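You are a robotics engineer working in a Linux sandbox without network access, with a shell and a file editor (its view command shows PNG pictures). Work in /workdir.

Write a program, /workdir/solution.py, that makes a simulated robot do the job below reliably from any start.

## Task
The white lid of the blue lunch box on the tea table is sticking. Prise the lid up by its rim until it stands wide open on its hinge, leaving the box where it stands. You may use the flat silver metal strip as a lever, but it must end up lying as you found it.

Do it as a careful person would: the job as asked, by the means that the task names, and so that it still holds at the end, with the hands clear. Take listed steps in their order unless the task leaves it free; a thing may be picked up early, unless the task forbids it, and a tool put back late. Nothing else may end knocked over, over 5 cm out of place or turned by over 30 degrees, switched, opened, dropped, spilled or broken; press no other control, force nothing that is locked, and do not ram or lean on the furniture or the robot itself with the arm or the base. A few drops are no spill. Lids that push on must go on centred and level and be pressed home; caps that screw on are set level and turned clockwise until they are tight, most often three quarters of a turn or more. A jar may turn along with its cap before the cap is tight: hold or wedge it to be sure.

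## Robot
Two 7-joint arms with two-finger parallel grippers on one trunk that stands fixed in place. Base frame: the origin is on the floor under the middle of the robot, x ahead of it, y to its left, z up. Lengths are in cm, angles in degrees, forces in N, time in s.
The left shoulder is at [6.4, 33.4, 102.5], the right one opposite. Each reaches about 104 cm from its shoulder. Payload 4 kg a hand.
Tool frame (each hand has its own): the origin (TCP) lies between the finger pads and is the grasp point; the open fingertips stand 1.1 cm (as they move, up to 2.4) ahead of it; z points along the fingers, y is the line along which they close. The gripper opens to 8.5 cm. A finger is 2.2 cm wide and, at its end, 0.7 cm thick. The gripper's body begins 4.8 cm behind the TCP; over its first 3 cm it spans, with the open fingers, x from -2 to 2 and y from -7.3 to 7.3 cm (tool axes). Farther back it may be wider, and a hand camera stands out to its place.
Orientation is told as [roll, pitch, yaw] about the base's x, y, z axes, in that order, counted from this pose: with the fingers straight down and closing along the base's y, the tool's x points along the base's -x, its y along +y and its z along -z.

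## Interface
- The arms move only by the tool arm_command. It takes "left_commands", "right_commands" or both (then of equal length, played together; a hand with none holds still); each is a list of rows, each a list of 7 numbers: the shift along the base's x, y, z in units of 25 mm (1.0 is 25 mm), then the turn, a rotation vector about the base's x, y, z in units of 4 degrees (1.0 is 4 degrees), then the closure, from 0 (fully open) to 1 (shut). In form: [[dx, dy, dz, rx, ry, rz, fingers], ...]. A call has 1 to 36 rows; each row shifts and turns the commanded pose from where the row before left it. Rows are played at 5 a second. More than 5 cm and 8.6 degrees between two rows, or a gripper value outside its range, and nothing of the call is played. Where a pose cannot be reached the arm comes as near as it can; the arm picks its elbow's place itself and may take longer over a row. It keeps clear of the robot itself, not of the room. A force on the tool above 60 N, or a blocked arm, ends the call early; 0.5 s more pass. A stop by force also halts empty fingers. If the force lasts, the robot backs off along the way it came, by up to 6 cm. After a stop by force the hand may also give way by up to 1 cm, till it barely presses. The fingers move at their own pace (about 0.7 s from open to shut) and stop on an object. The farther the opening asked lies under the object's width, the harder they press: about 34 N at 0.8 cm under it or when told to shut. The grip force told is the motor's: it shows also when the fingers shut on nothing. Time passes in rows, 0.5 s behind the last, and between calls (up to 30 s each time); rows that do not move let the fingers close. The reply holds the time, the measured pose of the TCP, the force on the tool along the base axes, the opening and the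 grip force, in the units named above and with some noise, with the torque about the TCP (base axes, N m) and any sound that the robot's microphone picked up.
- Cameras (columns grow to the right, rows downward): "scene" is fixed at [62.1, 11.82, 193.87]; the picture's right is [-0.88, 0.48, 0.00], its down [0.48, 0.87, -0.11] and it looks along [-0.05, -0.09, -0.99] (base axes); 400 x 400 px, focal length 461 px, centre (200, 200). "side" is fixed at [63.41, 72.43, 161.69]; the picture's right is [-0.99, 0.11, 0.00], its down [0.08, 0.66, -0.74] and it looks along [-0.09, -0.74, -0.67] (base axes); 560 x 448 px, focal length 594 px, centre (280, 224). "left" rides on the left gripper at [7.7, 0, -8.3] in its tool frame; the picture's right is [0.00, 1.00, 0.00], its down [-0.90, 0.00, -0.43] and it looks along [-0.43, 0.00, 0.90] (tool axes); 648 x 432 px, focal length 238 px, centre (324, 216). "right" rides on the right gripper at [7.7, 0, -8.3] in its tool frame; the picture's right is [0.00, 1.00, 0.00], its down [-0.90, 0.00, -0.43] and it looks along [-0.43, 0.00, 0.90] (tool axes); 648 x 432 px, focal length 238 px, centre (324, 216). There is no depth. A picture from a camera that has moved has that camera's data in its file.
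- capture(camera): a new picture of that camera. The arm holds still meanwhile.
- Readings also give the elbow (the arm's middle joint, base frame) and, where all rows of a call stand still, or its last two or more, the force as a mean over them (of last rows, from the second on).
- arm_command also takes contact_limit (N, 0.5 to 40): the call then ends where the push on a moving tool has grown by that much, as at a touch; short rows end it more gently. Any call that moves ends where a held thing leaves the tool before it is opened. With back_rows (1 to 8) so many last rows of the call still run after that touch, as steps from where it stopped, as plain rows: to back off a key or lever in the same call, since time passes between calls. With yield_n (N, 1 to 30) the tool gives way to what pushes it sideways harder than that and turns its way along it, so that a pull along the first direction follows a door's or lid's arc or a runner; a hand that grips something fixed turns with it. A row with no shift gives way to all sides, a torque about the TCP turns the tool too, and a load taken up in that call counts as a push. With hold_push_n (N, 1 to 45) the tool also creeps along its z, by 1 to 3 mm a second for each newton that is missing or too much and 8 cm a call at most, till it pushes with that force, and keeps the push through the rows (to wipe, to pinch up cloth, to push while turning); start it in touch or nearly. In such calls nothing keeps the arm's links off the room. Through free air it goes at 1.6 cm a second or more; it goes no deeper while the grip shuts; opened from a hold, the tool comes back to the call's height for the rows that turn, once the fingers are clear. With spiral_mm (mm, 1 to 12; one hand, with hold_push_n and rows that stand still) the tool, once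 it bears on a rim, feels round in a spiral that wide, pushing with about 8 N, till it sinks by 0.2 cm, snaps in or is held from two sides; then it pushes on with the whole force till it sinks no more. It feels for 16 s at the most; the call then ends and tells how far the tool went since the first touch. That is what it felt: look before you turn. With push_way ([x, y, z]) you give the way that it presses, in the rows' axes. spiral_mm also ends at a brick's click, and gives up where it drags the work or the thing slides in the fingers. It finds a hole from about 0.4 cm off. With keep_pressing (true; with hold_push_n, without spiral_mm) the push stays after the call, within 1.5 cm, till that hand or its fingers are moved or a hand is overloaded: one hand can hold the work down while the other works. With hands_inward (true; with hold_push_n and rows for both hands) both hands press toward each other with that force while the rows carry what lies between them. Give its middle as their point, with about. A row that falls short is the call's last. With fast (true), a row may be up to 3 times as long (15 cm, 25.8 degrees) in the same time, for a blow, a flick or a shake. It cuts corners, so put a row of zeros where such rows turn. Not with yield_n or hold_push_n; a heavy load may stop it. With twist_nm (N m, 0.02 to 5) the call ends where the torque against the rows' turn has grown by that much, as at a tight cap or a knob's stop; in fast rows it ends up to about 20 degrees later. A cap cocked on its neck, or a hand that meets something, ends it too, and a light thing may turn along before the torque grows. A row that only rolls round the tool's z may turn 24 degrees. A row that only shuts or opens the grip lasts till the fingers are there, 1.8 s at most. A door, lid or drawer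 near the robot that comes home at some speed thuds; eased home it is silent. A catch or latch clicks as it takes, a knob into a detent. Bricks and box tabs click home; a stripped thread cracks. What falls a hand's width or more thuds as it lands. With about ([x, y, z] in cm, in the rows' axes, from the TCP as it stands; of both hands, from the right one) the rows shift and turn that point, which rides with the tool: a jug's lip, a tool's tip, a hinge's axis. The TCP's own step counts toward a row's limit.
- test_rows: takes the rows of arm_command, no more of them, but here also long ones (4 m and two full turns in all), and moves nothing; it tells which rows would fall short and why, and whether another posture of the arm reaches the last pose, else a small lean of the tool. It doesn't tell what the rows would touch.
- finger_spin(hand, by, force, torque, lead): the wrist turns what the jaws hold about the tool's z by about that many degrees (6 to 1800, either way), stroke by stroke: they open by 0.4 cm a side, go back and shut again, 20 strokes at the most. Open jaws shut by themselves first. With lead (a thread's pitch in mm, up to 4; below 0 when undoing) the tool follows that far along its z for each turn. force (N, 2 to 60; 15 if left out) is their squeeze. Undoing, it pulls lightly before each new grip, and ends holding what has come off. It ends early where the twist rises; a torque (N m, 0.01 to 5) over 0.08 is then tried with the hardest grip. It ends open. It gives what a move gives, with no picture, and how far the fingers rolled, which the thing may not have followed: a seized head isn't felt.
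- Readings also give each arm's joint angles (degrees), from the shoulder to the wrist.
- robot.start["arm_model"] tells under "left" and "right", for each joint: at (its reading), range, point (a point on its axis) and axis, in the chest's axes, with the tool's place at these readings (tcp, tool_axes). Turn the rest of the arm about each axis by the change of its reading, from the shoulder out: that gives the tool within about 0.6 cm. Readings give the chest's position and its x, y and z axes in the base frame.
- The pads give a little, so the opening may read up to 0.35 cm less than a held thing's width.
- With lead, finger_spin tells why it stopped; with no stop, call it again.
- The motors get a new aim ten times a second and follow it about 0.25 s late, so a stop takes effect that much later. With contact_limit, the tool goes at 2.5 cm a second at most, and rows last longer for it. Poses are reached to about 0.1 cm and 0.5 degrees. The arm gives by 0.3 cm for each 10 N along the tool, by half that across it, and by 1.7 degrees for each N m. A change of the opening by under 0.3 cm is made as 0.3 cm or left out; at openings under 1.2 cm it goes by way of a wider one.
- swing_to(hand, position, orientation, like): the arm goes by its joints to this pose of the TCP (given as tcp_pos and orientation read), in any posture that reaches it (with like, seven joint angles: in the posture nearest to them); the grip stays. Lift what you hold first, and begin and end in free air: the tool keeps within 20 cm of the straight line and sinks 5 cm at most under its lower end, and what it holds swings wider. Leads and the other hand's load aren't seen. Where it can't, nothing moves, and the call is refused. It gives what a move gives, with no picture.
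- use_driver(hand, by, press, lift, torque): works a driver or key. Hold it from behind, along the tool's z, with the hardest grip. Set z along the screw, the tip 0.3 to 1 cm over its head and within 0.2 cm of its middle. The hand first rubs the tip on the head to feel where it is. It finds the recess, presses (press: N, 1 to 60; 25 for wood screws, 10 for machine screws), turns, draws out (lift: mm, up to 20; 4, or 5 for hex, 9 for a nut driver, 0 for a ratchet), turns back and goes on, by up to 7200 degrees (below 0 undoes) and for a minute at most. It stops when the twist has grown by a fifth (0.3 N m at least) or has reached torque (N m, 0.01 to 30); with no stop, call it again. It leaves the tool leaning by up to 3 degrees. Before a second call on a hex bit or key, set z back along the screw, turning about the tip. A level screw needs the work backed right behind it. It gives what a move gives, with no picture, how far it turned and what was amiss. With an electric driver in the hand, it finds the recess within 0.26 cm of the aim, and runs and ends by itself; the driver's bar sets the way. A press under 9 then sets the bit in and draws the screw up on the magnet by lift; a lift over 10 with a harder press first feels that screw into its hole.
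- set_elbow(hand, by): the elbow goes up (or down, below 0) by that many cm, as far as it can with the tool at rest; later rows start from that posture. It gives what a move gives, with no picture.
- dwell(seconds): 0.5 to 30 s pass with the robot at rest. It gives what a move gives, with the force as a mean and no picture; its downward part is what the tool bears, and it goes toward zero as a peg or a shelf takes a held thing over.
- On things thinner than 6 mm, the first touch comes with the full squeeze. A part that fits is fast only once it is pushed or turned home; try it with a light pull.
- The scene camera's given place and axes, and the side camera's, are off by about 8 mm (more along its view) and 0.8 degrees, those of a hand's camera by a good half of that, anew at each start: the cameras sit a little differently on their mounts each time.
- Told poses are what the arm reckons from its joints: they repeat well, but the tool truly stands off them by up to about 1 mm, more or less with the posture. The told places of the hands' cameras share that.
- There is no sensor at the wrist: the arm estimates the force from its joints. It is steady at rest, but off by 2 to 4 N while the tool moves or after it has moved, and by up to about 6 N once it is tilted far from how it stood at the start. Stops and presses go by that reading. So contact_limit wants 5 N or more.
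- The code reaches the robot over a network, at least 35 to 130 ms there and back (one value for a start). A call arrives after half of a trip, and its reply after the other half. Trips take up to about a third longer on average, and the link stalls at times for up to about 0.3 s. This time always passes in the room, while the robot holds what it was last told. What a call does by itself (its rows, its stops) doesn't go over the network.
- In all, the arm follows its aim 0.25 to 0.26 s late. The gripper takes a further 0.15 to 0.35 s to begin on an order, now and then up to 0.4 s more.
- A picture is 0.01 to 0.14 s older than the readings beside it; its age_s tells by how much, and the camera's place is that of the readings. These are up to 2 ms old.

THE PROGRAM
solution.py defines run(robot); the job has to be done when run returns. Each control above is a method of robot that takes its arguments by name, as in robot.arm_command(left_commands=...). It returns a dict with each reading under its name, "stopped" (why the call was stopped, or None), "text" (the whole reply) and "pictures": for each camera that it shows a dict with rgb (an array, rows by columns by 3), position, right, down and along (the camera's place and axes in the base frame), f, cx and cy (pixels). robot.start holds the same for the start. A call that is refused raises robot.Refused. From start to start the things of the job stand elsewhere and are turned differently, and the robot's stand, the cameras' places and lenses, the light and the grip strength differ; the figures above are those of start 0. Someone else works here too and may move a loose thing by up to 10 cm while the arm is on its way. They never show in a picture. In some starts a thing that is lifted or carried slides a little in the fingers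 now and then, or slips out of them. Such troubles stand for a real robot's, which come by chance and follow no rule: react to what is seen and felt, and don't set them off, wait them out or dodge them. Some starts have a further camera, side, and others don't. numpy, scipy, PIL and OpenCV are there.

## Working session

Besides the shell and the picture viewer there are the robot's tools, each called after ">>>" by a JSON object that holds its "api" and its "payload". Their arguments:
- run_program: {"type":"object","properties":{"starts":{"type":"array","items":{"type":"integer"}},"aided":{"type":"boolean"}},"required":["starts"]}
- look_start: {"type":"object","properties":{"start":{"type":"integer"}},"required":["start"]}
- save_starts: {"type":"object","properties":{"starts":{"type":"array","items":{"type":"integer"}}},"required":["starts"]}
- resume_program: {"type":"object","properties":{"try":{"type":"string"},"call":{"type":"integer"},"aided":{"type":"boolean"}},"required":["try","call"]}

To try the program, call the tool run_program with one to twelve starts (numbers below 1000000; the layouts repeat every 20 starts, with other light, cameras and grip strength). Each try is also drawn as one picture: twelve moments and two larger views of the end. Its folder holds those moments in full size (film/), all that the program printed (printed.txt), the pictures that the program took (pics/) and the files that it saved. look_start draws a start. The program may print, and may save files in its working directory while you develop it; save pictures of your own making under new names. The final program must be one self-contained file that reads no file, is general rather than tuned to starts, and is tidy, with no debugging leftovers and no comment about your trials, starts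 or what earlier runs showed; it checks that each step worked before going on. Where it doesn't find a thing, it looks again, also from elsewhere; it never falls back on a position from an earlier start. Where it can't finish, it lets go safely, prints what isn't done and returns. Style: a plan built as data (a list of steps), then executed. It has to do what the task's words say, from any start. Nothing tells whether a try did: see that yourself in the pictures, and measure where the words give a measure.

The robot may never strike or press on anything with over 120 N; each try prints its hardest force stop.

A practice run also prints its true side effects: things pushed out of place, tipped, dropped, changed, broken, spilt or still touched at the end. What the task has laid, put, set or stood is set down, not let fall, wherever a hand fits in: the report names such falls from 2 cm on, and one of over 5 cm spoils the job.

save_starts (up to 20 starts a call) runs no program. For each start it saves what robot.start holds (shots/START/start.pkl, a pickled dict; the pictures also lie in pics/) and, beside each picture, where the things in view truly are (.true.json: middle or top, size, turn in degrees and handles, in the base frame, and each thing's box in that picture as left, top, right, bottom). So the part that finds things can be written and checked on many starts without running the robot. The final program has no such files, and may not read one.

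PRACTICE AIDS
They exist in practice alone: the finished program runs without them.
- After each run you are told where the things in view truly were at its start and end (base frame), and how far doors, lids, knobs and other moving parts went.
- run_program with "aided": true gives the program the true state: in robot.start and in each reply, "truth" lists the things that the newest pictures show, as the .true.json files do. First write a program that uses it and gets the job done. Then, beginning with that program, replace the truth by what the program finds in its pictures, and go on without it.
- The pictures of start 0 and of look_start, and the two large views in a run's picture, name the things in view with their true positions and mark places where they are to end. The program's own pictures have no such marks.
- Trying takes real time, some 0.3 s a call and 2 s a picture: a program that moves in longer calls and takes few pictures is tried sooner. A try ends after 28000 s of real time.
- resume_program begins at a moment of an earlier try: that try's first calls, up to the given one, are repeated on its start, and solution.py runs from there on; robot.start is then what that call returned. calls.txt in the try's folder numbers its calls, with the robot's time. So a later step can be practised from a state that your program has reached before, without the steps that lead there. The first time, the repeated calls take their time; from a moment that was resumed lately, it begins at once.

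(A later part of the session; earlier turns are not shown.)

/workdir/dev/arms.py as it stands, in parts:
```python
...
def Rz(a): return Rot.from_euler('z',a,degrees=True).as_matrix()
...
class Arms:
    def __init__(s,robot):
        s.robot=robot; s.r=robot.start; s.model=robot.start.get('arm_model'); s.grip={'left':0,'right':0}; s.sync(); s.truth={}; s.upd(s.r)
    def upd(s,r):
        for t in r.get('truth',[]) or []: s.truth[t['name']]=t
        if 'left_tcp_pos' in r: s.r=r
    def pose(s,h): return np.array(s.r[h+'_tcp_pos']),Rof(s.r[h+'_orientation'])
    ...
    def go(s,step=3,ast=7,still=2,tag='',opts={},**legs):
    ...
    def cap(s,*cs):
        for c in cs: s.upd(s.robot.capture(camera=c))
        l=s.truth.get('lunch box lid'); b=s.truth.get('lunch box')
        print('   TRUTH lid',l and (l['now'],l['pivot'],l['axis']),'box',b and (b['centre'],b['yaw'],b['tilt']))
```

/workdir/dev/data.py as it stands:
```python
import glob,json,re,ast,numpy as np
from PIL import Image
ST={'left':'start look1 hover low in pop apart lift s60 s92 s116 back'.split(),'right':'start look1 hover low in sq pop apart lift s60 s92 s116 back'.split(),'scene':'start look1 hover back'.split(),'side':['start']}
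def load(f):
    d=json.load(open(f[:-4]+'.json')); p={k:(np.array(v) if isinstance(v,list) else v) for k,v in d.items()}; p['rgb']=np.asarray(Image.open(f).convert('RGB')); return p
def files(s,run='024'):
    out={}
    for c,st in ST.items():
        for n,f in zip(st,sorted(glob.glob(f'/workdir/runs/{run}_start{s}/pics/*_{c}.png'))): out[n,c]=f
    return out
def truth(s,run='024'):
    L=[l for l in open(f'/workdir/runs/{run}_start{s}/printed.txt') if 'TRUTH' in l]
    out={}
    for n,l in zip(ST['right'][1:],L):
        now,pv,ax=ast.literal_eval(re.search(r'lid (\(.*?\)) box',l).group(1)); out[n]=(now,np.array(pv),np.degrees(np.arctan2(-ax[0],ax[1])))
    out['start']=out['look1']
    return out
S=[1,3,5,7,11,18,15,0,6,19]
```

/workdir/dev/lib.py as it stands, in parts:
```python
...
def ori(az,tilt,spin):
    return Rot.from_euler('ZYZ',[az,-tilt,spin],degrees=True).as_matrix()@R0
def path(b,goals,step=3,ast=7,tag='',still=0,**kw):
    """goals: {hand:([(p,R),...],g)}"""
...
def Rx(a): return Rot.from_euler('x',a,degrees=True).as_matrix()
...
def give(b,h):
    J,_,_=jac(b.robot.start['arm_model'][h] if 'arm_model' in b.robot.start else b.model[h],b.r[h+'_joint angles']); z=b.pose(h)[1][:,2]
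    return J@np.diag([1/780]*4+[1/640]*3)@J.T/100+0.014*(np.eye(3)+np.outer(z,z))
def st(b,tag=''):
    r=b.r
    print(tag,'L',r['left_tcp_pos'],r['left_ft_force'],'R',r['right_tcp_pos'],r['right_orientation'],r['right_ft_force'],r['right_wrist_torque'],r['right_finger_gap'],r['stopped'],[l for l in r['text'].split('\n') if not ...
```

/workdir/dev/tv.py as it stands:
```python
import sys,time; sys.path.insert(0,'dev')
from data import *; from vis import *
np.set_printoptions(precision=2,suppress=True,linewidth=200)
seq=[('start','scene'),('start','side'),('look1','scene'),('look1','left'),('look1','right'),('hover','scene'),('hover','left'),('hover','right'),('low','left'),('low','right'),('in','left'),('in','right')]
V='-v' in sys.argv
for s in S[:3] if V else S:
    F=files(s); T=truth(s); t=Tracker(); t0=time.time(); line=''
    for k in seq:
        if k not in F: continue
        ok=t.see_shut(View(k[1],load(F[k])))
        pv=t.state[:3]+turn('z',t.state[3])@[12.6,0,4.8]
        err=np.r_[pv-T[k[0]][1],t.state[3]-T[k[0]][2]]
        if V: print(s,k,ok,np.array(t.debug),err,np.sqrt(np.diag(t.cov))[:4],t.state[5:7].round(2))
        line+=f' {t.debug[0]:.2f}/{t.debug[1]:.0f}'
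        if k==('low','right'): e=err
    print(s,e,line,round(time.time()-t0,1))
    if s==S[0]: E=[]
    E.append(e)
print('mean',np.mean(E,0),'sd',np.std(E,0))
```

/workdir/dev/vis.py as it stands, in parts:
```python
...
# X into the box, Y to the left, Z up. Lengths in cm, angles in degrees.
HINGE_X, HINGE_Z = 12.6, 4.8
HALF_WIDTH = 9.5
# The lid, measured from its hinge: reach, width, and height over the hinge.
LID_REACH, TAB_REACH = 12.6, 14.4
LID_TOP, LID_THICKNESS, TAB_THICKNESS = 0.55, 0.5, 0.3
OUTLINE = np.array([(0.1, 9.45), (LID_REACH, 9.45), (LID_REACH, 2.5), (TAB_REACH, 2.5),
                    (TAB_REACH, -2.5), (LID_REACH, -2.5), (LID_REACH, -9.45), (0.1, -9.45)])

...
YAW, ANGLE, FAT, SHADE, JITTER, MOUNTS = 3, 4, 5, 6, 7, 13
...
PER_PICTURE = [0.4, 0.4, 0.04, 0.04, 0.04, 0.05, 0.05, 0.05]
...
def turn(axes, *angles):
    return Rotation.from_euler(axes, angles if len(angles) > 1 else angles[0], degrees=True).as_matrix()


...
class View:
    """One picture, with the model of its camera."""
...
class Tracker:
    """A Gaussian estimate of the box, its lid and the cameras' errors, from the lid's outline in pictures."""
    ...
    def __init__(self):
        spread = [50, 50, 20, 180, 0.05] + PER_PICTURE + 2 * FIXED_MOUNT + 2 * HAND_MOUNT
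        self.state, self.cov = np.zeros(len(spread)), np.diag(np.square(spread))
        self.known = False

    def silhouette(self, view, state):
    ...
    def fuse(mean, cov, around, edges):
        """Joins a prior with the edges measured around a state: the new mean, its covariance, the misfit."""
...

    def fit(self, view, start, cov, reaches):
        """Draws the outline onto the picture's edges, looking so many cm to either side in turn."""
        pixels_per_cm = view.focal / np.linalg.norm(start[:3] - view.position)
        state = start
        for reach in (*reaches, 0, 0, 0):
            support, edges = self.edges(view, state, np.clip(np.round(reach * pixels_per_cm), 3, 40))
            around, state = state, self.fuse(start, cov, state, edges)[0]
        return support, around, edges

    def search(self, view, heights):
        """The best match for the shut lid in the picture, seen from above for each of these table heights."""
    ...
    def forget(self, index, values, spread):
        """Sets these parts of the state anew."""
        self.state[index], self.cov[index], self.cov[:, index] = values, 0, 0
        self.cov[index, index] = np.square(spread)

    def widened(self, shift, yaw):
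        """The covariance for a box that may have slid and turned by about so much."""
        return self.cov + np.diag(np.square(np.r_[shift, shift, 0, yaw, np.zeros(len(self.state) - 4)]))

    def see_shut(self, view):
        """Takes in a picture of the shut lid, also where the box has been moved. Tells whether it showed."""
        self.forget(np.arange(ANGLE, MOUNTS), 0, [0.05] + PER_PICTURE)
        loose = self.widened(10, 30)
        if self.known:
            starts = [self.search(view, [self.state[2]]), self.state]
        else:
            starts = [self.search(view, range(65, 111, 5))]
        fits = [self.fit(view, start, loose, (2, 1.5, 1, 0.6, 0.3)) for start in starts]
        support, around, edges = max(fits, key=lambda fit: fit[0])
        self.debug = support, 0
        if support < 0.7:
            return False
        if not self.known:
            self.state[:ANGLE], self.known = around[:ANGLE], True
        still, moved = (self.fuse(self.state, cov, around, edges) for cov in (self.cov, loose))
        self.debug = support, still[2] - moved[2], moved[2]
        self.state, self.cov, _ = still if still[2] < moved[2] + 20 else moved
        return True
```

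```bash
cd /workdir; python3 - <<'E'
s=open('dev/vis.py').read()
s=s.replace("HINGE_X, HINGE_Z = 12.6, 4.8","HINGE_X, HINGE_Z = 12.5, 4.8").replace("LID_REACH, TAB_REACH = 12.6, 14.4","LID_REACH, TAB_REACH = 12.5, 14.3").replace("= 0.55, 0.5, 0.3","= 0.6, 0.5, 0.3").replace("(0.1, 9.45)","(0, 9.45)").replace("(0.1, -9.45)","(0, -9.45)")
open('dev/vis.py','w').write(s)
E
sed -i 's/\[12.6,0,4.8\]/[12.5,0,4.8]/' dev/tv.py; python3 dev/tv.py | tail -1; head -20 runs/024_start18/calls.txt | tr '\n' ';'
python3 - <<'E'
import pickle
m=pickle.load(open('/workdir/shots/18/start.pkl','rb'))['arm_model']
open('/workdir/dev/model18.py','w').write('MODEL='+repr(m)+'\n')
print(list(m['left'].keys()))
E
cat > dev/e20.py <<'E'
def run(robot):
    robot.start.setdefault('arm_model',MODEL)
    a=Arms(robot); a.grip['left']=1; M=np.eye(3)
    home=dict(a.aim)
    for n in (5,8):
        F={'left':M@[0,-n,-.45*n],'right':M@[0,n,0]}
        r=a.go(**{h:[(a.pose(h)[0]+give(a,h)@F[h],a.aim[h][1])] for h in H},step=.4,tag='sq')
    p0={h:a.pose(h)[0] for h in H}
    p,R=a.aim['right']; w=R@[1.1,5.3,1.1]; Q=M@Rx(10)@M.T
    a.go(right=[(p+w-Q@w,Q@R)],ast=1,still=3,tag='roll'); print('  dev',a.pose('left')[0]-p0['left'],a.pose('right')[0]-p0['right']-(w-Q@w)); a.cap('left','right')
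    a.go(**{h:[(a.pose(h)[0],a.aim[h][1])] for h in H},step=.4,tag='ease')
    p,R=a.aim['right']
    a.go(left=[(home['left'][0]+[0,2,0],home['left'][1])],right=[(p+M@[0,-.5,0],R)],step=.5,tag='apart'); a.cap('left','right')
    a.go(left=[(home['left'][0]+[0,2,0],home['left'][1])],right=[(home['right'][0]+[0,-.5,0],home['right'][1])],step=.5,ast=2,tag='down'); a.cap('left','right')
    a.go(**{h:[home[h]] for h in H},step=.5,tag='in')
    z=[0]*6
    r=robot.arm_command(left_commands=[z+[1]]*15,right_commands=[z+[0]]*15,hands_inward=True,hold_push_n=36); a.upd(r); st(a,'inward'); a.cap('right')
    p,R=a.pose('right'); w=R@[1.1,5.3,1.1]; d=(w-Rx(10)@w)/10/2.5
    r=robot.arm_command(left_commands=[z+[1]]*25,right_commands=[z+[0]]*12+[[*map(float,d),.25,0,0,0]]*10+[z+[0]]*3,hands_inward=True,hold_push_n=36); a.upd(r); st(a,'inward roll'); a.cap('left','right')
    a.upd(robot.dwell(seconds=1)); st(a,'dwell')
E
cat dev/lib.py dev/arms.py dev/model18.py dev/e20.py > solution.py
```

```text
mean [-0.02 -0.04  0.04  0.  ] sd [0.07 0.03 0.05 0.13]
1 2.5 s arm_command;2 2.6 s capture;3 2.6 s capture;4 2.7 s capture;5 7.9 s arm_command;6 7.9 s capture;7 8.0 s capture;8 8.0 s capture;9 9.8 s arm_command;10 9.8 s capture;11 9.9 s capture;12 13.4 s arm_command;13 13.5 s capture;14 13.5 s capture;15 15.1 s arm_command;16 16.8 s arm_command;17 18.4 s arm_command;18 18.4 s capture;19 21.6 s arm_command;20 21.6 s capture;['at', 'range', 'point', 'axis', 'slides', 'tcp', 'tool_axes']
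```

>>> {"api": "resume_program", "payload": {"try": "024_start18", "call": 14, "aided": true}}

```text
start 18: the program ran to its end; ended at 39 s after 19 calls; force stops 0; side effects: lunch box is still touched; lunch box lid is still touched; picture: runs/025_start18/film.png
truly, at the start (base frame, cm): lunch box lid middle [73.8, 1.0, 93.2], turned to -0.0 degrees (shut 0.0, open 120.0); short track offcut middle [64.8, 16.3, 88.6], turned -170.0 degrees
truly, at the end (base frame, cm): lunch box lid middle [75.7, 0.7, 93.6], turned to 3.7 degrees (shut 0.0, open 120.0); short track offcut middle [64.8, 16.3, 88.6], turned -170.0 degrees; lunch box middle [75.9, 0.7, 90.4], turned -89.0 degrees; kettle middle [75.8, 43.7, 99.4], turned -90.0 degrees; vacuum flask middle [100.7, -14.3, 100.6], turned 0.0 degrees; microwave cord middle [101.8, -23.7, 89.3]; microwave door middle [67.6, -41.4, 102.1], turned to 0.0 degrees (shut 0.0, open 100.0); kettle base cord middle [96.5, 46.8, 88.6]; mug middle [86.8, -35.0, 119.7], turned 0.0 degrees
truly, parts that move: lunch box lid turns from 0 (shut) to 120 (open) degrees: -0 at the start, -0 to 3.7 on the way, 3.7 at the end; kettle switch turns from 0 (shut) to 14 (open) degrees: 0 at the start, 0 to 0 on the way, 0 at the end; microwave door turns from 0 (shut) to 100 (open) degrees: 0 at the start, 0 to 0 on the way, 0 at the end; kettle lid turns from 0 (shut) to 82 (open) degrees: -0 at the start, -0 to -0 on the way, -0 at the end; microwave turntable turns from 0 (shut) to 90 (open) degrees: 0 at the start, 0 to 0 on the way, 0 at the end
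, 92.9] F [-1.2, 7.5, 3.6] J567 [-54.8, 46.1, 84.3] r err [ 0.18 -0.89 -0.1 ] 1.2 p [67.18, -4.81, 91.6] F [0.2, -12.4, -0.8] J567 [12.2, -21.6, -30.8] [0.52, 0.11, 0.25]  
roll t 19.4 l err [0.34 0.86 0.41] 0.9 p [69.26, 12.52, 93.01] F [-0.2, 7.0, 4.6] J567 [-56.0, 46.5, 85.1] r err [ 0.15 -0.88 -0.23] 1.3 p [67.15, -4.82, 92.26] F [-0.9, -10.8, -4.2] J567 [16.4, -30.1, -36.6] [-0.09, -0.23, 0.0]  
  dev [0.05 0.   0.11] [-0.03        0.00899151 -0.12919174]
   TRUTH lid (0.1, [80.6, 1.0, 92.8], [0.0, 1.0, 0.0]) box ([74.0, 1.0, 90.8], -90.0, 3)
ease t 21.1 l err [ 0.04  0.08 -0.02] 0.1 p [69.3, 12.6, 92.99] F [-0.6, 0.1, 1.0] J567 [-55.6, 47.8, 85.1] r err [ 0.06 -0.07  0.01] 0.2 p [67.21, -4.89, 92.27] F [-0.3, -4.6, -1.8] J567 [18.1, -31.5, -37.1] [0.24, 0.04, 0.28]  
apart t 23.0 l err [ 0.01 -0.01 -0.02] 0.0 p [69.22, 14.71, 92.97] F [-0.3, -2.8, 0.5] J567 [-55.6, 48.8, 87.2] r err [0.   0.   0.02] 0.3 p [67.15, -5.32, 92.28] F [-0.5, -2.6, -0.9] J567 [19.0, -32.1, -37.4] [0.35, 0.17, 0.28]  
   TRUTH lid (0.0, [80.9, 1.1, 92.8], [-0.03, 1.0, 0.0]) box ([74.4, 1.0, 90.7], -88.0, 3)
down t 25.1 l err [ 0.02 -0.01 -0.01] 0.0 p [69.23, 14.71, 92.98] F [-0.4, -2.8, 0.5] J567 [-55.6, 48.8, 87.2] r err [0.03 0.02 0.06] 0.3 p [67.18, -5.44, 91.6] F [0.7, -1.9, -0.6] J567 [15.2, -23.3, -31.4] [0.28, 0.21, 0.24]  
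   TRUTH lid (-0.0, [81.0, 1.2, 92.8], [-0.03, 1.0, 0.0]) box ([74.6, 1.0, 90.4], -88.0, 0)
in t 27.0 l err [ 0.03 -0.01 -0.02] 0.0 p [69.24, 12.71, 92.97] F [-1.6, -2.2, 0.2] J567 [-55.2, 47.7, 85.1] r err [0.02 0.   0.04] 0.3 p [67.17, -4.96, 91.58] F [2.2, -3.2, 0.3] J567 [14.6, -22.8, -31.4] [0.37, 0.22, 0.45]  
inward L [69.69, 12.36, 92.99] [-0.8, -0.1, 0.7] R [68.28, -4.92, 91.47] [2.2, 53.8, -164.7] [0.3, -4.3, -1.3] [0.31, 0.05, 0.26] 8.5 stopped in row 15 (left hand): the arm was blocked (hand on something outside); the commanded pose is now the measured one []
   TRUTH lid (-0.0, [81.6, 1.2, 92.8], [-0.03, 1.0, 0.0]) box ([75.2, 1.0, 90.4], -88.0, 0)
inward roll L [70.37, 11.98, 93.01] [0.9, 0.5, 0.0] R [68.98, -4.99, 91.96] [-10.3, 53.7, -178.4] [0.7, -4.9, -0.5] [0.3, 0.37, 0.33] 8.5 stopped in row 25 (right hand): the arm was blocked (hand on something outside); the commanded pose is now the measured one []
   TRUTH lid (3.6, [82.3, 0.8, 92.8], [-0.02, 1.0, 0.0]) box ([75.9, 0.7, 90.4], -89.0, 0)
dwell L [70.33, 12.02, 92.98] [0.6, 1.1, 0.2] R [68.95, -4.94, 91.94] [-10.8, 53.7, -178.6] [0.3, -5.3, 0.3] [0.34, 0.32, 0.31] 8.5 None []
```

```bash
cd /workdir; d=$(ls -d runs/* | tail -1); head -12 $d/printed.txt | cut -c1-260; ls $d/pics/*.png | xargs -n1 basename | tr '\n' ' '
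```

```text
sq t 14.9 l err [0.2  0.4  0.13] 0.4 p [69.22, 12.56, 92.92] F [-0.7, 3.3, 2.2] J567 [-54.8, 46.6, 84.6] r err [ 0.12 -0.47 -0.04] 0.6 p [67.17, -4.85, 91.58] F [0.6, -7.9, -0.4] J567 [13.1, -22.2, -30.8] [0.34, 0.13, 0.29]  
sq t 16.2 l err [0.29 0.86 0.3 ] 0.8 p [69.21, 12.52, 92.9] F [-1.2, 7.5, 3.6] J567 [-54.8, 46.1, 84.3] r err [ 0.18 -0.89 -0.1 ] 1.2 p [67.18, -4.81, 91.6] F [0.2, -12.4, -0.8] J567 [12.2, -21.6, -30.8] [0.52, 0.11, 0.25]  
roll t 19.4 l err [0.34 0.86 0.41] 0.9 p [69.26, 12.52, 93.01] F [-0.2, 7.0, 4.6] J567 [-56.0, 46.5, 85.1] r err [ 0.15 -0.88 -0.23] 1.3 p [67.15, -4.82, 92.26] F [-0.9, -10.8, -4.2] J567 [16.4, -30.1, -36.6] [-0.09, -0.23, 0.0]  
  dev [0.05 0.   0.11] [-0.03        0.00899151 -0.12919174]
   TRUTH lid (0.1, [80.6, 1.0, 92.8], [0.0, 1.0, 0.0]) box ([74.0, 1.0, 90.8], -90.0, 3)
ease t 21.1 l err [ 0.04  0.08 -0.02] 0.1 p [69.3, 12.6, 92.99] F [-0.6, 0.1, 1.0] J567 [-55.6, 47.8, 85.1] r err [ 0.06 -0.07  0.01] 0.2 p [67.21, -4.89, 92.27] F [-0.3, -4.6, -1.8] J567 [18.1, -31.5, -37.1] [0.24, 0.04, 0.28]  
apart t 23.0 l err [ 0.01 -0.01 -0.02] 0.0 p [69.22, 14.71, 92.97] F [-0.3, -2.8, 0.5] J567 [-55.6, 48.8, 87.2] r err [0.   0.   0.02] 0.3 p [67.15, -5.32, 92.28] F [-0.5, -2.6, -0.9] J567 [19.0, -32.1, -37.4] [0.35, 0.17, 0.28]  
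   TRUTH lid (0.0, [80.9, 1.1, 92.8], [-0.03, 1.0, 0.0]) box ([74.4, 1.0, 90.7], -88.0, 3)
down t 25.1 l err [ 0.02 -0.01 -0.01] 0.0 p [69.23, 14.71, 92.98] F [-0.4, -2.8, 0.5] J567 [-55.6, 48.8, 87.2] r err [0.03 0.02 0.06] 0.3 p [67.18, -5.44, 91.6] F [0.7, -1.9, -0.6] J567 [15.2, -23.3, -31.4] [0.28, 0.21, 0.24]  
   TRUTH lid (-0.0, [81.0, 1.2, 92.8], [-0.03, 1.0, 0.0]) box ([74.6, 1.0, 90.4], -88.0, 0)
in t 27.0 l err [ 0.03 -0.01 -0.02] 0.0 p [69.24, 12.71, 92.97] F [-1.6, -2.2, 0.2] J567 [-55.2, 47.7, 85.1] r err [0.02 0.   0.04] 0.3 p [67.17, -4.96, 91.58] F [2.2, -3.2, 0.3] J567 [14.6, -22.8, -31.4] [0.37, 0.22, 0.45]  
inward L [69.69, 12.36, 92.99] [-0.8, -0.1, 0.7] R [68.28, -4.92, 91.47] [2.2, 53.8, -164.7] [0.3, -4.3, -1.3] [0.31, 0.05, 0.26] 8.5 stopped in row 15 (left hand): the arm was blocked (hand on something outside); the commanded pose is now the measured one []
017_right.png 022_left.png 023_right.png 026_left.png 027_right.png 030_left.png 031_right.png 035_right.png 038_left.png 039_right.png 
```

```bash
cd /workdir; python3 - <<'E'
import sys; sys.path.insert(0,'dev')
from data import *
F=files(18); G=files(1); d='runs/025_start18/pics/'
fs=[d+'027_right.png',F['apart','right'],G['apart','right'],d+'026_left.png',F['apart','left'],G['apart','left'],d+'031_right.png',F['lift','right'],G['lift','left']]
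im=Image.new('RGB',(648*3,330*3))
for i,f in enumerate(fs): im.paste(Image.open(f).crop((0,20,648,350)),((i%3)*648,(i//3)*330))
im.save('dev/a.png')
E
```

```text
(no output)
```

View /workdir/dev/a.png

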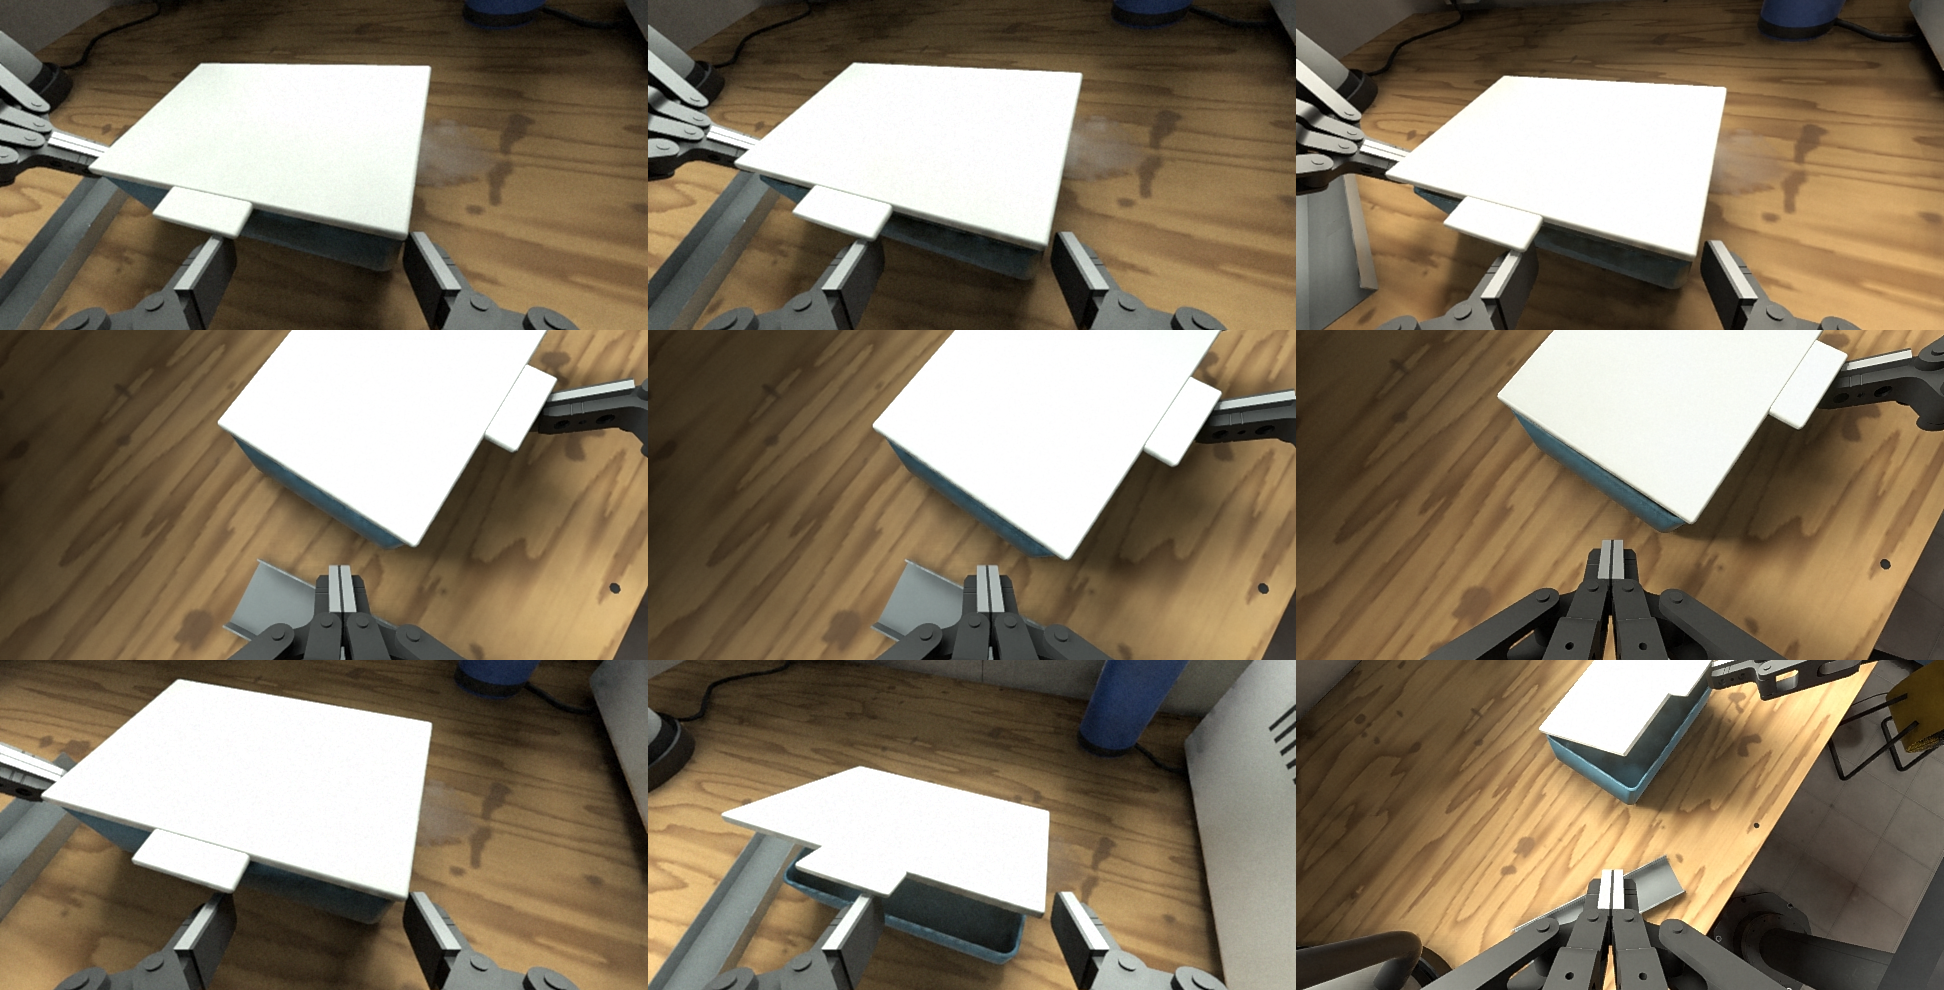

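```bash
cd /workdir; cat > dev/e21.py <<'E'
def run(robot):
    robot.start.setdefault('arm_model',MODEL)
    a=Arms(robot); a.grip['left']=1; M=np.eye(3); TILT=55; RR0=ori(19,TILT,180)
    home=dict(a.aim)
    for n in (8,18,26):
        F={'left':M@[0,-n,-.45*n],'right':M@[0,n,0]}
        r=a.go(**{h:[(a.pose(h)[0]+give(a,h)@F[h],a.aim[h][1])] for h in H},step=.4,tag='sq')
    p,R=a.aim['right']; w=R@[1.1,5.3,1.1]; Q=M@Rx(10)@M.T
    a.go(right=[(p+w-Q@w,Q@R)],ast=1,still=3,tag='roll'); a.cap('right')
    a.go(right=[(p,R)],ast=2,still=2,tag='unroll'); a.cap('right')
    a.go(**{h:[(a.pose(h)[0],a.aim[h][1])] for h in H},step=.4,tag='ease'); a.cap('right')
    a.go(left=[(home['left'][0]+[0,2,0],home['left'][1])],right=[(home['right'][0]+[-.7,-.7,0],home['right'][1])],step=.5,tag='apart'); a.cap('left','right')
    robot.dwell(seconds=3); a.cap('right')
    a.go(left=[(home['left'][0]+[-4,6,10],home['left'][1])])
    lid=a.truth['lunch box lid']; pv=np.array(lid['pivot']); yaw=np.degrees(np.arctan2(-lid['axis'][0],lid['axis'][1]))
    M=Rz(yaw); O=pv-M@[12.6,0,4.8]
    def arc(th,Lg=1.35):
        t=np.radians(th); f=np.radians(max(th,36.5))
        q=np.array([12.6-14.4*np.cos(t)+.2*np.sin(t)+Lg*np.cos(f),-1.9,4.8+14.4*np.sin(t)+.2*np.cos(t)-Lg*np.sin(f)])
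        return (O+M@(q-RR0@[1.1,-4.26,1.1]),M@RR0)
    for th in (0,3,6,9,12,16,20,24,28,36,44):
        a.go(right=[arc(th)],step=1,tag='arc%d'%th); a.cap('right')
        p,R=a.pose('right'); lid=a.truth['lunch box lid']; d=p+R@[1.1,-4.26,1.1]-lid['pivot']; t=np.radians(lid['now'])
        print('   > th',th,lid['now'],lid['pivot'],'r',round(-d[0]*np.cos(t)+d[2]*np.sin(t),2),'h',round(d[0]*np.sin(t)+d[2]*np.cos(t),2),a.r['right_ft_force'])
    print('\n'*2000)
E
cat dev/lib.py dev/arms.py dev/model18.py dev/e21.py > solution.py
```

```text
(no output)
```

>>> {"api": "resume_program", "payload": {"try": "024_start18", "call": 14, "aided": true}}

```text
start 18: the program ran to its end; ended at 48 s after 37 calls; force stops 0; side effects: lunch box lid is still touched; picture: runs/026_start18/film.png
truly, at the start (base frame, cm): lunch box lid middle [73.8, 1.0, 93.2], turned to -0.0 degrees (shut 0.0, open 120.0); short track offcut middle [64.8, 16.3, 88.6], turned -170.0 degrees
truly, at the end (base frame, cm): lunch box lid middle [76.0, 1.2, 97.6], turned to 43.2 degrees (shut 0.0, open 120.0); short track offcut middle [64.8, 16.3, 88.6], turned -170.0 degrees; lunch box middle [74.2, 1.2, 90.4], turned -90.0 degrees; kettle middle [75.8, 43.7, 99.4], turned -90.0 degrees; vacuum flask middle [100.7, -14.3, 100.6], turned 0.0 degrees; kettle base middle [75.8, 46.8, 89.1], turned -90.0 degrees; microwave door middle [67.6, -41.4, 102.1], turned to 0.0 degrees (shut 0.0, open 100.0); mug middle [86.8, -35.0, 119.7], turned 0.0 degrees; microwave cord middle [101.8, -23.7, 89.3]; kettle base cord middle [96.5, 46.8, 88.6]
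truly, parts that move: lunch box lid turns from 0 (shut) to 120 (open) degrees: -0 at the start, -0 to 43.2 on the way, 43.2 at the end; microwave door turns from 0 (shut) to 100 (open) degrees: 0 at the start, 0 to 0 on the way, 0 at the end
.0, 0.0]) box ([74.2, 1.2, 90.4], -90.0, 0)
   > th 36 35.6 [80.6, 1.2, 92.8] r 13.35 h 0.23 [-0.2, -2.5, -1.5]
arc44 t 48.1 l err [ 0.06 -0.01 -0.03] 0.0 p [65.26, 18.71, 102.96] F [-0.4, -2.1, 0.4] J567 [-48.2, 59.1, 81.3] r err [ 0.01 -0.03  0.11] 0.2 p [71.0, -5.26, 101.85] F [0.3, -3.7, -1.3] J567 [25.1, -3.3, -32.9] [0.4, 0.0, 0.5]  
   TRUTH lid (43.2, [80.6, 1.2, 92.8], [0.0, 1.0, 0.0]) box ([74.2, 1.2, 90.4], -90.0, 0)
   > th 44 43.2 [80.6, 1.2, 92.8] r 13.35 h 0.28 [0.3, -3.7, -1.3]
```

```bash
cd /workdir; d=$(ls -d runs/* | tail -1); grep TRUTH $d/printed.txt | head -5; grep '> th' $d/printed.txt; grep -E '^(sq|roll|unroll|ease|apart)' $d/printed.txt | sed 's/J567[^]]*]//g' | cut -c1-200
```

```text
   TRUTH lid (5.0, [80.2, 0.9, 93.1], [0.02, 1.0, -0.03]) box ([73.8, 0.9, 90.6], -91.0, 2)
   TRUTH lid (2.6, [80.3, 1.0, 93.1], [0.01, 1.0, -0.03]) box ([73.9, 1.0, 90.7], -91.0, 2)
   TRUTH lid (2.6, [80.4, 1.2, 93.2], [-0.01, 1.0, -0.03]) box ([74.0, 1.1, 90.7], -90.0, 2)
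   TRUTH lid (2.6, [80.3, 1.2, 92.8], [0.0, 1.0, 0.0]) box ([73.9, 1.2, 90.4], -90.0, 0)
   TRUTH lid (2.6, [80.3, 1.2, 92.8], [0.0, 1.0, 0.0]) box ([73.9, 1.2, 90.4], -90.0, 0)
   > th 0 2.6 [80.3, 1.2, 92.8] r 13.28 h -1.12 [0.6, -4.0, 0.0]
   > th 3 3.1 [80.3, 1.2, 92.8] r 13.21 h -0.51 [1.1, -3.3, -0.7]
   > th 6 5.9 [80.3, 1.2, 92.8] r 13.29 h -0.38 [1.1, -3.4, -1.5]
   > th 9 8.9 [80.4, 1.2, 92.8] r 13.28 h -0.34 [0.5, -2.7, -0.3]
   > th 12 11.7 [80.5, 1.2, 92.8] r 13.34 h -0.26 [1.3, -1.9, 0.5]
   > th 16 15.7 [80.5, 1.2, 92.8] r 13.34 h -0.14 [1.3, -2.5, 0.4]
   > th 20 19.7 [80.6, 1.2, 92.8] r 13.39 h -0.08 [2.0, -2.4, -0.6]
   > th 24 23.6 [80.6, 1.2, 92.8] r 13.38 h 0.01 [1.4, -2.1, 0.4]
   > th 28 27.4 [80.6, 1.2, 92.8] r 13.37 h 0.09 [1.1, -3.0, -0.5]
   > th 36 35.6 [80.6, 1.2, 92.8] r 13.35 h 0.23 [-0.2, -2.5, -1.5]
   > th 44 43.2 [80.6, 1.2, 92.8] r 13.35 h 0.28 [0.3, -3.7, -1.3]
sq t 15.1 l err [0.27 0.73 0.18] 0.7 p [69.17, 12.55, 92.85] F [0.7, 5.5, 2.5]  r err [ 0.16 -0.75 -0.05] 0.9 p [67.15, -4.79, 91.6] F [-0.5, -10.9, -0.6]  [0.51, 0.06, 0.17]  
sq t 16.8 l err [0.65 1.97 0.7 ] 2.0 p [69.14, 12.49, 92.83] F [-2.3, 19.6, 8.5]  r err [ 0.34 -1.99 -0.11] 2.5 p [67.12, -4.68, 91.77] F [0.5, -23.1, -0.7]  [0.47, 0.22, -0.27]  
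sq t 18.4 l err [0.96 2.96 1.04] 2.8 p [69.12, 12.51, 92.83] F [0.4, 28.8, 11.8]  r err [ 0.48 -2.96 -0.24] 3.4 p [67.07, -4.61, 91.93] F [-0.2, -31.1, -0.9]  [0.42, 0.1, -0.3]  
roll t 21.5 l err [0.9  2.85 0.92] 2.7 p [69.06, 12.4, 92.71] F [-0.4, 28.4, 11.2]  r err [ 0.45 -2.98 -0.37] 3.7 p [67.04, -4.65, 92.59] F [0.4, -31.8, -1.4]  [0.1, 0.22, -0.33]  
unroll t 23.5 l err [0.91 2.85 0.91] 2.7 p [69.07, 12.4, 92.7] F [-0.2, 28.3, 11.0]  r err [ 0.57 -2.98 -0.11] 3.8 p [67.16, -4.63, 92.06] F [-0.8, -31.7, 1.4]  [0.37, 0.26, -0.37]  
ease t 26.1 l err [ 0.06  0.27 -0.05] 0.2 p [69.13, 12.67, 92.65] F [-0.4, 0.6, 0.0]  r err [ 0.02 -0.18  0.09] 0.2 p [67.18, -4.81, 92.15] F [0.6, -6.8, -0.8]  [0.57, 0.22, 0.33]  
apart t 28.1 l err [0.02 0.02 0.03] 0.0 p [69.22, 14.74, 93.02] F [0.5, -3.1, -0.6]  r err [0.04 0.03 0.14] 0.3 p [66.5, -5.64, 91.67] F [1.5, -2.0, 0.2]  [0.39, 0.2, 0.37]  
```

```bash
cd /workdir; python3 - <<'E'
s=open('dev/vis.py').read()
i=s.index("    def widened(self")
s=s[:i]+'''    def widened(self, shift, yaw, angle):
        """The covariance for a box that may have slid and turned, and a lid that may have swung, by so much."""
        return self.cov + np.diag(np.square(np.r_[shift, shift, 0, yaw, angle, np.zeros(len(self.state) - FAT)]))

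    def touched(self, angle):
        """Notes that the hands have been at the box and should have left its lid at this angle."""
        self.forget([ANGLE], angle, 0.05)
        self.cov = self.widened(0.5, 2, 5)
        self.shut = False

    def guesses(self, view):
        """States to fit from where the picture does not show what was expected."""
        if not self.known:
            return [self.search(view, range(65, 111, 5))]
        angles = [] if self.shut else range(0, 121, 6)
        return [self.search(view, [self.state[2]])] + [np.r_[self.state[:ANGLE], a, self.state[FAT:]] for a in angles]

    def see(self, view):
        """Takes in a picture, also one in which the box has been moved. Tells whether it showed the lid."""
        self.forget(np.arange(FAT, MOUNTS), 0, PER_PICTURE)
        loose = self.widened(10, 30, 0 if self.shut else 60)
        fits = [self.fit(view, self.state, self.widened(0.3, 1, 0))] if self.known else []
        if not fits or fits[0][0] < 0.85:
            fits += [self.fit(view, start, self.widened(1, 4, 0 if self.shut else 4)) for start in self.guesses(view)]
        support, around, edges = max(fits, key=lambda fit: fit[0])
        self.debug = support, 0, 0
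        self.fits = fits
        if support < (0.7 if self.shut else 0.55):
            return False
        if not self.known:
            self.state[:ANGLE], self.known = around[:ANGLE], True
        still, moved = (self.fuse(self.state, cov, around, edges) for cov in (self.cov, loose))
        self.debug = support, still[2] - moved[2], moved[2]
        self.state, self.cov, _ = still if still[2] < moved[2] + 20 else moved
        return True
'''
s=s.replace("        self.known = False\n","        self.known, self.shut = False, True\n").replace("def fit(self, view, start, cov, reaches):","def fit(self, view, start, cov):").replace("for reach in (*reaches, 0, 0, 0):","for reach in (2, 1.5, 1, 0.6, 0.3, 0, 0, 0):")
open('dev/vis.py','w').write(s)
E
sed -i 's/see_shut/see/' dev/tv.py; python3 dev/tv.py | tail -11 | cut -c1-150
cat > dev/tv2.py <<'E'
import sys,time,copy; sys.path.insert(0,'dev')
from data import *; from vis import *
np.set_printoptions(precision=2,suppress=True,linewidth=200)
seq=[('start','scene'),('look1','left'),('look1','right'),('hover','left'),('hover','right'),('low','left'),('low','right'),('in','right')]
wrong=len(sys.argv)>1
for s in S:
    F=files(s); T=truth(s); t=Tracker()
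    for k in seq: t.see(View(k[1],load(F[k])))
    line=''
    for stg,exp in (('apart',3),('lift',28),('s92',92),('s116',118),('back',120)):
        t.touched((exp+50)%120 if wrong else exp); line+=f' |{stg}'
        for c in ('right','left','scene'):
            if (stg,c) not in F: continue
            ok=t.see(View(c,load(F[stg,c])))
            oth=max([f[0] for f in t.fits if abs(f[1][ANGLE]-T[stg][0])>8]+[0])
            line+=f' {c[0]}{t.debug[0]:.2f}({oth:.2f})'+(f'{t.state[ANGLE]-T[stg][0]:+.1f}' if ok else ' -- ')
        pv=t.state[:3]+turn('z',t.state[3])@[12.5,0,4.8]
        line+=f' d{np.linalg.norm(pv-T[stg][1]):.2f}'
    print(s,line)
E
python3 dev/tv2.py; echo; python3 dev/tv2.py wrong
```

```text
1 [ 0.1  -0.04 -0.02 -0.2 ]  1.00/0 0.99/0 1.00/0 0.99/4 0.99/1 1.00/0 1.00/3 0.97/3 0.97/2 0.96/0 0.95/1 0.96/1 0.9
3 [-0.01 -0.04  0.08 -0.22]  1.00/0 0.99/1 1.00/0 0.97/4 0.95/3 1.00/0 1.00/1 0.98/5 0.97/4 0.99/1 0.76/8 0.93/1 1.0
5 [ 0.05 -0.05 -0.01  0.02]  1.00/0 0.68/0 1.00/0 0.98/2 0.99/1 1.00/0 1.00/1 0.99/1 1.00/1 0.92/1 0.91/0 0.97/1 1.0
7 [-0.    0.03 -0.02  0.28]  1.00/0 0.64/0 1.00/0 0.99/2 0.98/3 1.00/0 1.00/2 0.99/0 1.00/2 0.95/0 0.89/0 0.96/2 1.0
11 [-0.08 -0.03  0.07 -0.02]  1.00/0 0.99/0 1.00/0 0.98/2 0.98/1 0.95/0 1.00/1 0.98/0 0.99/1 0.95/0 0.92/0 0.95/1 0.9
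18 [-0.05 -0.07  0.09  0.13]  1.00/0 0.99/1 1.00/0 0.97/2 0.98/3 1.00/0 1.00/3 0.97/2 1.00/1 0.78/0 0.94/0 0.96/0 1.0
15 [ 0.01 -0.06 -0.02  0.03]  1.00/0 1.00/1 1.00/0 0.99/1 0.99/1 1.00/0 1.00/1 1.00/2 1.00/1 0.99/0 0.95/0 0.95/0 0.9
0 [-0.13 -0.    0.12  0.01]  1.00/0 1.00/2 1.00/0 0.89/0 0.98/2 1.00/0 1.00/2 0.99/1 0.97/1 0.94/1 0.98/0 0.94/1 1.0
6 [ 0.03 -0.06  0.05 -0.11]  0.95/0 0.85/1 0.97/0 0.98/3 0.99/0 0.85/3 1.00/1 1.00/3 0.98/1 0.98/0 0.97/0 0.96/1 1.0
19 [-0.15 -0.07  0.11 -0.02]  1.00/0 0.89/2 1.00/0 0.99/3 1.00/0 1.00/0 1.00/1 1.00/2 1.00/1 0.99/0 0.96/0 0.97/0 0.9
mean [-0.02 -0.04  0.05 -0.01] sd [0.07 0.03 0.05 0.14]
1  |apart r0.93(0.00)+0.0 l0.88(0.00)-0.1 d0.16 |lift r0.97(0.00)+0.1 l0.92(0.00)-0.0 d0.19 |s92 r0.57(0.41)+0.5 l0.63(0.57)+0.6 d0.08 |s116 r0.70(0.27)+0.5 l0.67(0.67)-64.8 d0.66 |back r0.77(0.70)+5.7 l0.74(0.74)-64.7 s0.66(0.58)-5.8 d0.21
3  |apart r0.92(0.00)+0.1 l0.81(0.37)+0.0 d0.09 |lift r0.96(0.00)-0.0 l0.82(0.47)-0.1 d0.10 |s92 r0.61(0.53)-0.3 l0.75(0.75)-34.6 d1.30 |s116 r0.36(0.31) --  l0.64(0.64)-117.3 d1.53 |back r0.76(0.60)+4.8 l0.75(0.75)-64.7 s0.96(0.55)+2.5 d0.28
5  |apart r0.93(0.00)+0.1 l0.80(0.34)+0.0 d0.12 |lift r0.97(0.00)-0.1 l0.90(0.00)-0.1 d0.15 |s92 r0.75(0.40)+0.0 l0.57(0.54)+0.1 d0.09 |s116 r0.68(0.18)-0.3 l0.59(0.56)+3.8 d0.44 |back r0.78(0.61)+5.0 l0.75(0.75)-64.9 s0.80(0.64)+3.9 d0.46
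7  |apart r0.93(0.00)-0.0 l0.81(0.35)-0.0 d0.08 |lift r0.97(0.00)-0.3 l0.94(0.00)-0.2 d0.05 |s92 r0.78(0.29)-0.1 l0.49(0.49) --  d0.24 |s116 r0.71(0.22)-0.4 l0.61(0.61)-66.5 d1.25 |back r0.80(0.64)+5.7 l0.71(0.71)-120.0 s0.92(0.62)+3.7 d0.34
11  |apart r0.89(0.00)+0.1 l0.89(0.00)+0.0 d0.07 |lift r0.96(0.00)-0.1 l0.89(0.00)-0.1 d0.07 |s92 r0.80(0.31)-0.0 l0.73(0.73)-34.0 d0.88 |s116 r0.39(0.27) --  l0.76(0.76)-64.9 d2.50 |back r0.76(0.48)-1.4 l0.77(0.77)-64.9 s0.96(0.45)+3.8 d0.33
18  |apart r0.96(0.00)-0.1 l0.91(0.00)-0.1 d0.11 |lift r0.97(0.00)-0.0 l0.88(0.00)-0.1 d0.12 |s92 r0.78(0.32)-0.3 l0.75(0.54)-0.2 d0.20 |s116 r0.79(0.23)-0.5 l0.79(0.79)-62.1 d1.34 |back r0.76(0.69)+5.4 l0.86(0.86)-62.1 s0.76(0.57)-2.4 d0.28
15  |apart r0.95(0.00)+0.1 l0.87(0.36)-0.0 d0.12 |lift r0.98(0.00)-0.1 l0.96(0.00)-0.2 d0.11 |s92 r0.78(0.64)-0.1 l0.65(0.42)-0.0 d0.22 |s116 r0.87(0.00)-0.3 l0.64(0.63)-0.3 d0.29 |back r1.00(0.00)-1.3 l0.64(0.56)-1.0 s1.00(0.00)-0.8 d0.40
0  |apart r0.92(0.00)+0.2 l0.83(0.33)+0.1 d0.11 |lift r0.94(0.00)-0.1 l0.92(0.00)-0.1 d0.14 |s92 r0.75(0.44)-0.1 l0.55(0.54)-0.0 d0.11 |s116 r0.83(0.32)-0.4 l0.71(0.71)-65.0 d1.87 |back r0.75(0.61)-1.9 l0.69(0.69)-65.1 s0.96(0.61)+3.7 d0.55
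6  |apart r0.97(0.00)+0.0 l0.83(0.33)-0.1 d0.07 |lift r0.97(0.00)-0.1 l0.91(0.00)-0.1 d0.09 |s92 r0.79(0.58)-0.3 l0.75(0.75)-33.9 d0.78 |s116 r0.50(0.33) --  l0.68(0.68)-64.8 d3.02 |back r0.78(0.39)-1.3 l0.76(0.76)-64.7 s0.92(0.55)-2.5 d0.27
19  |apart r0.96(0.00)-0.0 l0.82(0.38)-0.2 d0.22 |lift r0.97(0.00)-0.1 l0.95(0.00)-0.2 d0.11 |s92 r0.80(0.52)+0.1 l0.75(0.75)-35.5 d1.88 |s116 r0.34(0.34) --  l0.65(0.65)-124.5 d0.60 |back r1.00(0.00)-0.8 l0.74(0.74)-66.5 s0.87(0.66)-1.7 d0.14

1  |apart r0.94(0.54)+0.1 l0.87(0.00)-0.1 d0.16 |lift r0.98(0.38)+0.1 l0.92(0.00)-0.0 d0.20 |s92 r0.59(0.41)+0.4 l0.63(0.56)+0.5 d0.08 |s116 r0.69(0.28)+0.5 l0.63(0.63)-116.5 d0.41 |back r0.78(0.70)+5.8 l0.74(0.74)-64.7 s0.67(0.59)-5.7 d0.23
3  |apart r0.92(0.45)+0.1 l0.80(0.36)+0.0 d0.10 |lift r0.96(0.52)-0.0 l0.83(0.48)-0.1 d0.10 |s92 r0.62(0.50)-0.3 l0.75(0.75)-34.6 d1.32 |s116 r0.34(0.32) --  l0.65(0.65)-64.7 d1.19 |back r0.75(0.70)+5.0 l0.75(0.75)-64.7 s0.96(0.66)+2.4 d0.28
5  |apart r0.95(0.59)+0.2 l0.80(0.35)+0.0 d0.13 |lift r0.97(0.45)-0.1 l0.90(0.00)-0.1 d0.15 |s92 r0.75(0.41)-0.0 l0.72(0.72)-34.7 d1.54 |s116 r0.21(0.21) --  l0.62(0.62)-124.1 d0.53 |back r0.78(0.61)+5.1 l0.75(0.75)-64.8 s0.79(0.63)+3.8 d0.43
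7  |apart r0.92(0.52)-0.0 l0.81(0.35)-0.0 d0.08 |lift r0.97(0.48)-0.3 l0.94(0.00)-0.2 d0.05 |s92 r0.78(0.28)-0.1 l0.50(0.50) --  d0.24 |s116 r0.71(0.23)-0.5 l0.62(0.62)-66.5 d1.13 |back r0.80(0.64)+5.9 l0.65(0.65)-116.4 s0.91(0.61)+3.7 d0.33
11  |apart r0.89(0.50)+0.1 l0.88(0.00)+0.0 d0.07 |lift r0.96(0.44)-0.1 l0.89(0.00)-0.1 d0.07 |s92 r0.80(0.31)-0.1 l0.73(0.73)-34.0 d0.88 |s116 r0.40(0.31) --  l0.80(0.80)-64.9 d1.11 |back r0.75(0.69)+4.7 l0.81(0.81)-64.7 s0.96(0.46)+3.9 d0.33
18  |apart r0.96(0.57)-0.1 l0.91(0.00)-0.1 d0.11 |lift r0.97(0.45)-0.0 l0.88(0.00)-0.1 d0.12 |s92 r0.78(0.32)-0.3 l0.75(0.54)-0.2 d0.20 |s116 r0.79(0.23)-0.5 l0.79(0.79)-62.1 d1.27 |back r0.76(0.70)+5.5 l0.86(0.86)-62.1 s0.76(0.57)-2.5 d0.27
15  |apart r0.95(0.48)+0.1 l0.87(0.36)-0.0 d0.11 |lift r0.98(0.43)-0.1 l0.96(0.00)-0.2 d0.12 |s92 r0.78(0.63)-0.1 l0.65(0.42)-0.0 d0.22 |s116 r0.87(0.40)-0.3 l0.64(0.55)-0.3 d0.29 |back r1.00(0.61)-1.3 l0.64(0.57)-1.1 s1.00(0.00)-0.9 d0.40
0  |apart r0.94(0.57)+0.2 l0.83(0.33)+0.1 d0.11 |lift r0.96(0.43)-0.1 l0.92(0.00)-0.1 d0.13 |s92 r0.76(0.41)-0.1 l0.55(0.53)-0.1 d0.11 |s116 r0.83(0.32)-0.4 l0.71(0.71)-65.0 d1.83 |back r0.74(0.61)-1.3 l0.69(0.69)-65.1 s0.96(0.61)+3.7 d0.55
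6  |apart r0.97(0.56)+0.0 l0.83(0.33)-0.1 d0.07 |lift r0.97(0.47)-0.1 l0.91(0.00)-0.1 d0.09 |s92 r0.80(0.58)-0.3 l0.75(0.75)-33.9 d0.81 |s116 r0.49(0.33) --  l0.74(0.74)-64.8 d1.29 |back r0.82(0.65)+5.0 l0.77(0.77)-64.7 s0.89(0.55)-2.5 d0.27
19  |apart r0.96(0.61)-0.0 l0.82(0.38)-0.2 d0.22 |lift r0.97(0.39)-0.1 l0.95(0.00)-0.2 d0.11 |s92 r0.80(0.53)+0.1 l0.75(0.75)-35.5 d1.80 |s116 r0.36(0.36) --  l0.64(0.64)-124.6 d0.61 |back r1.00(0.53)-1.0 l0.74(0.74)-66.5 s0.87(0.64)-1.7 d0.14
```

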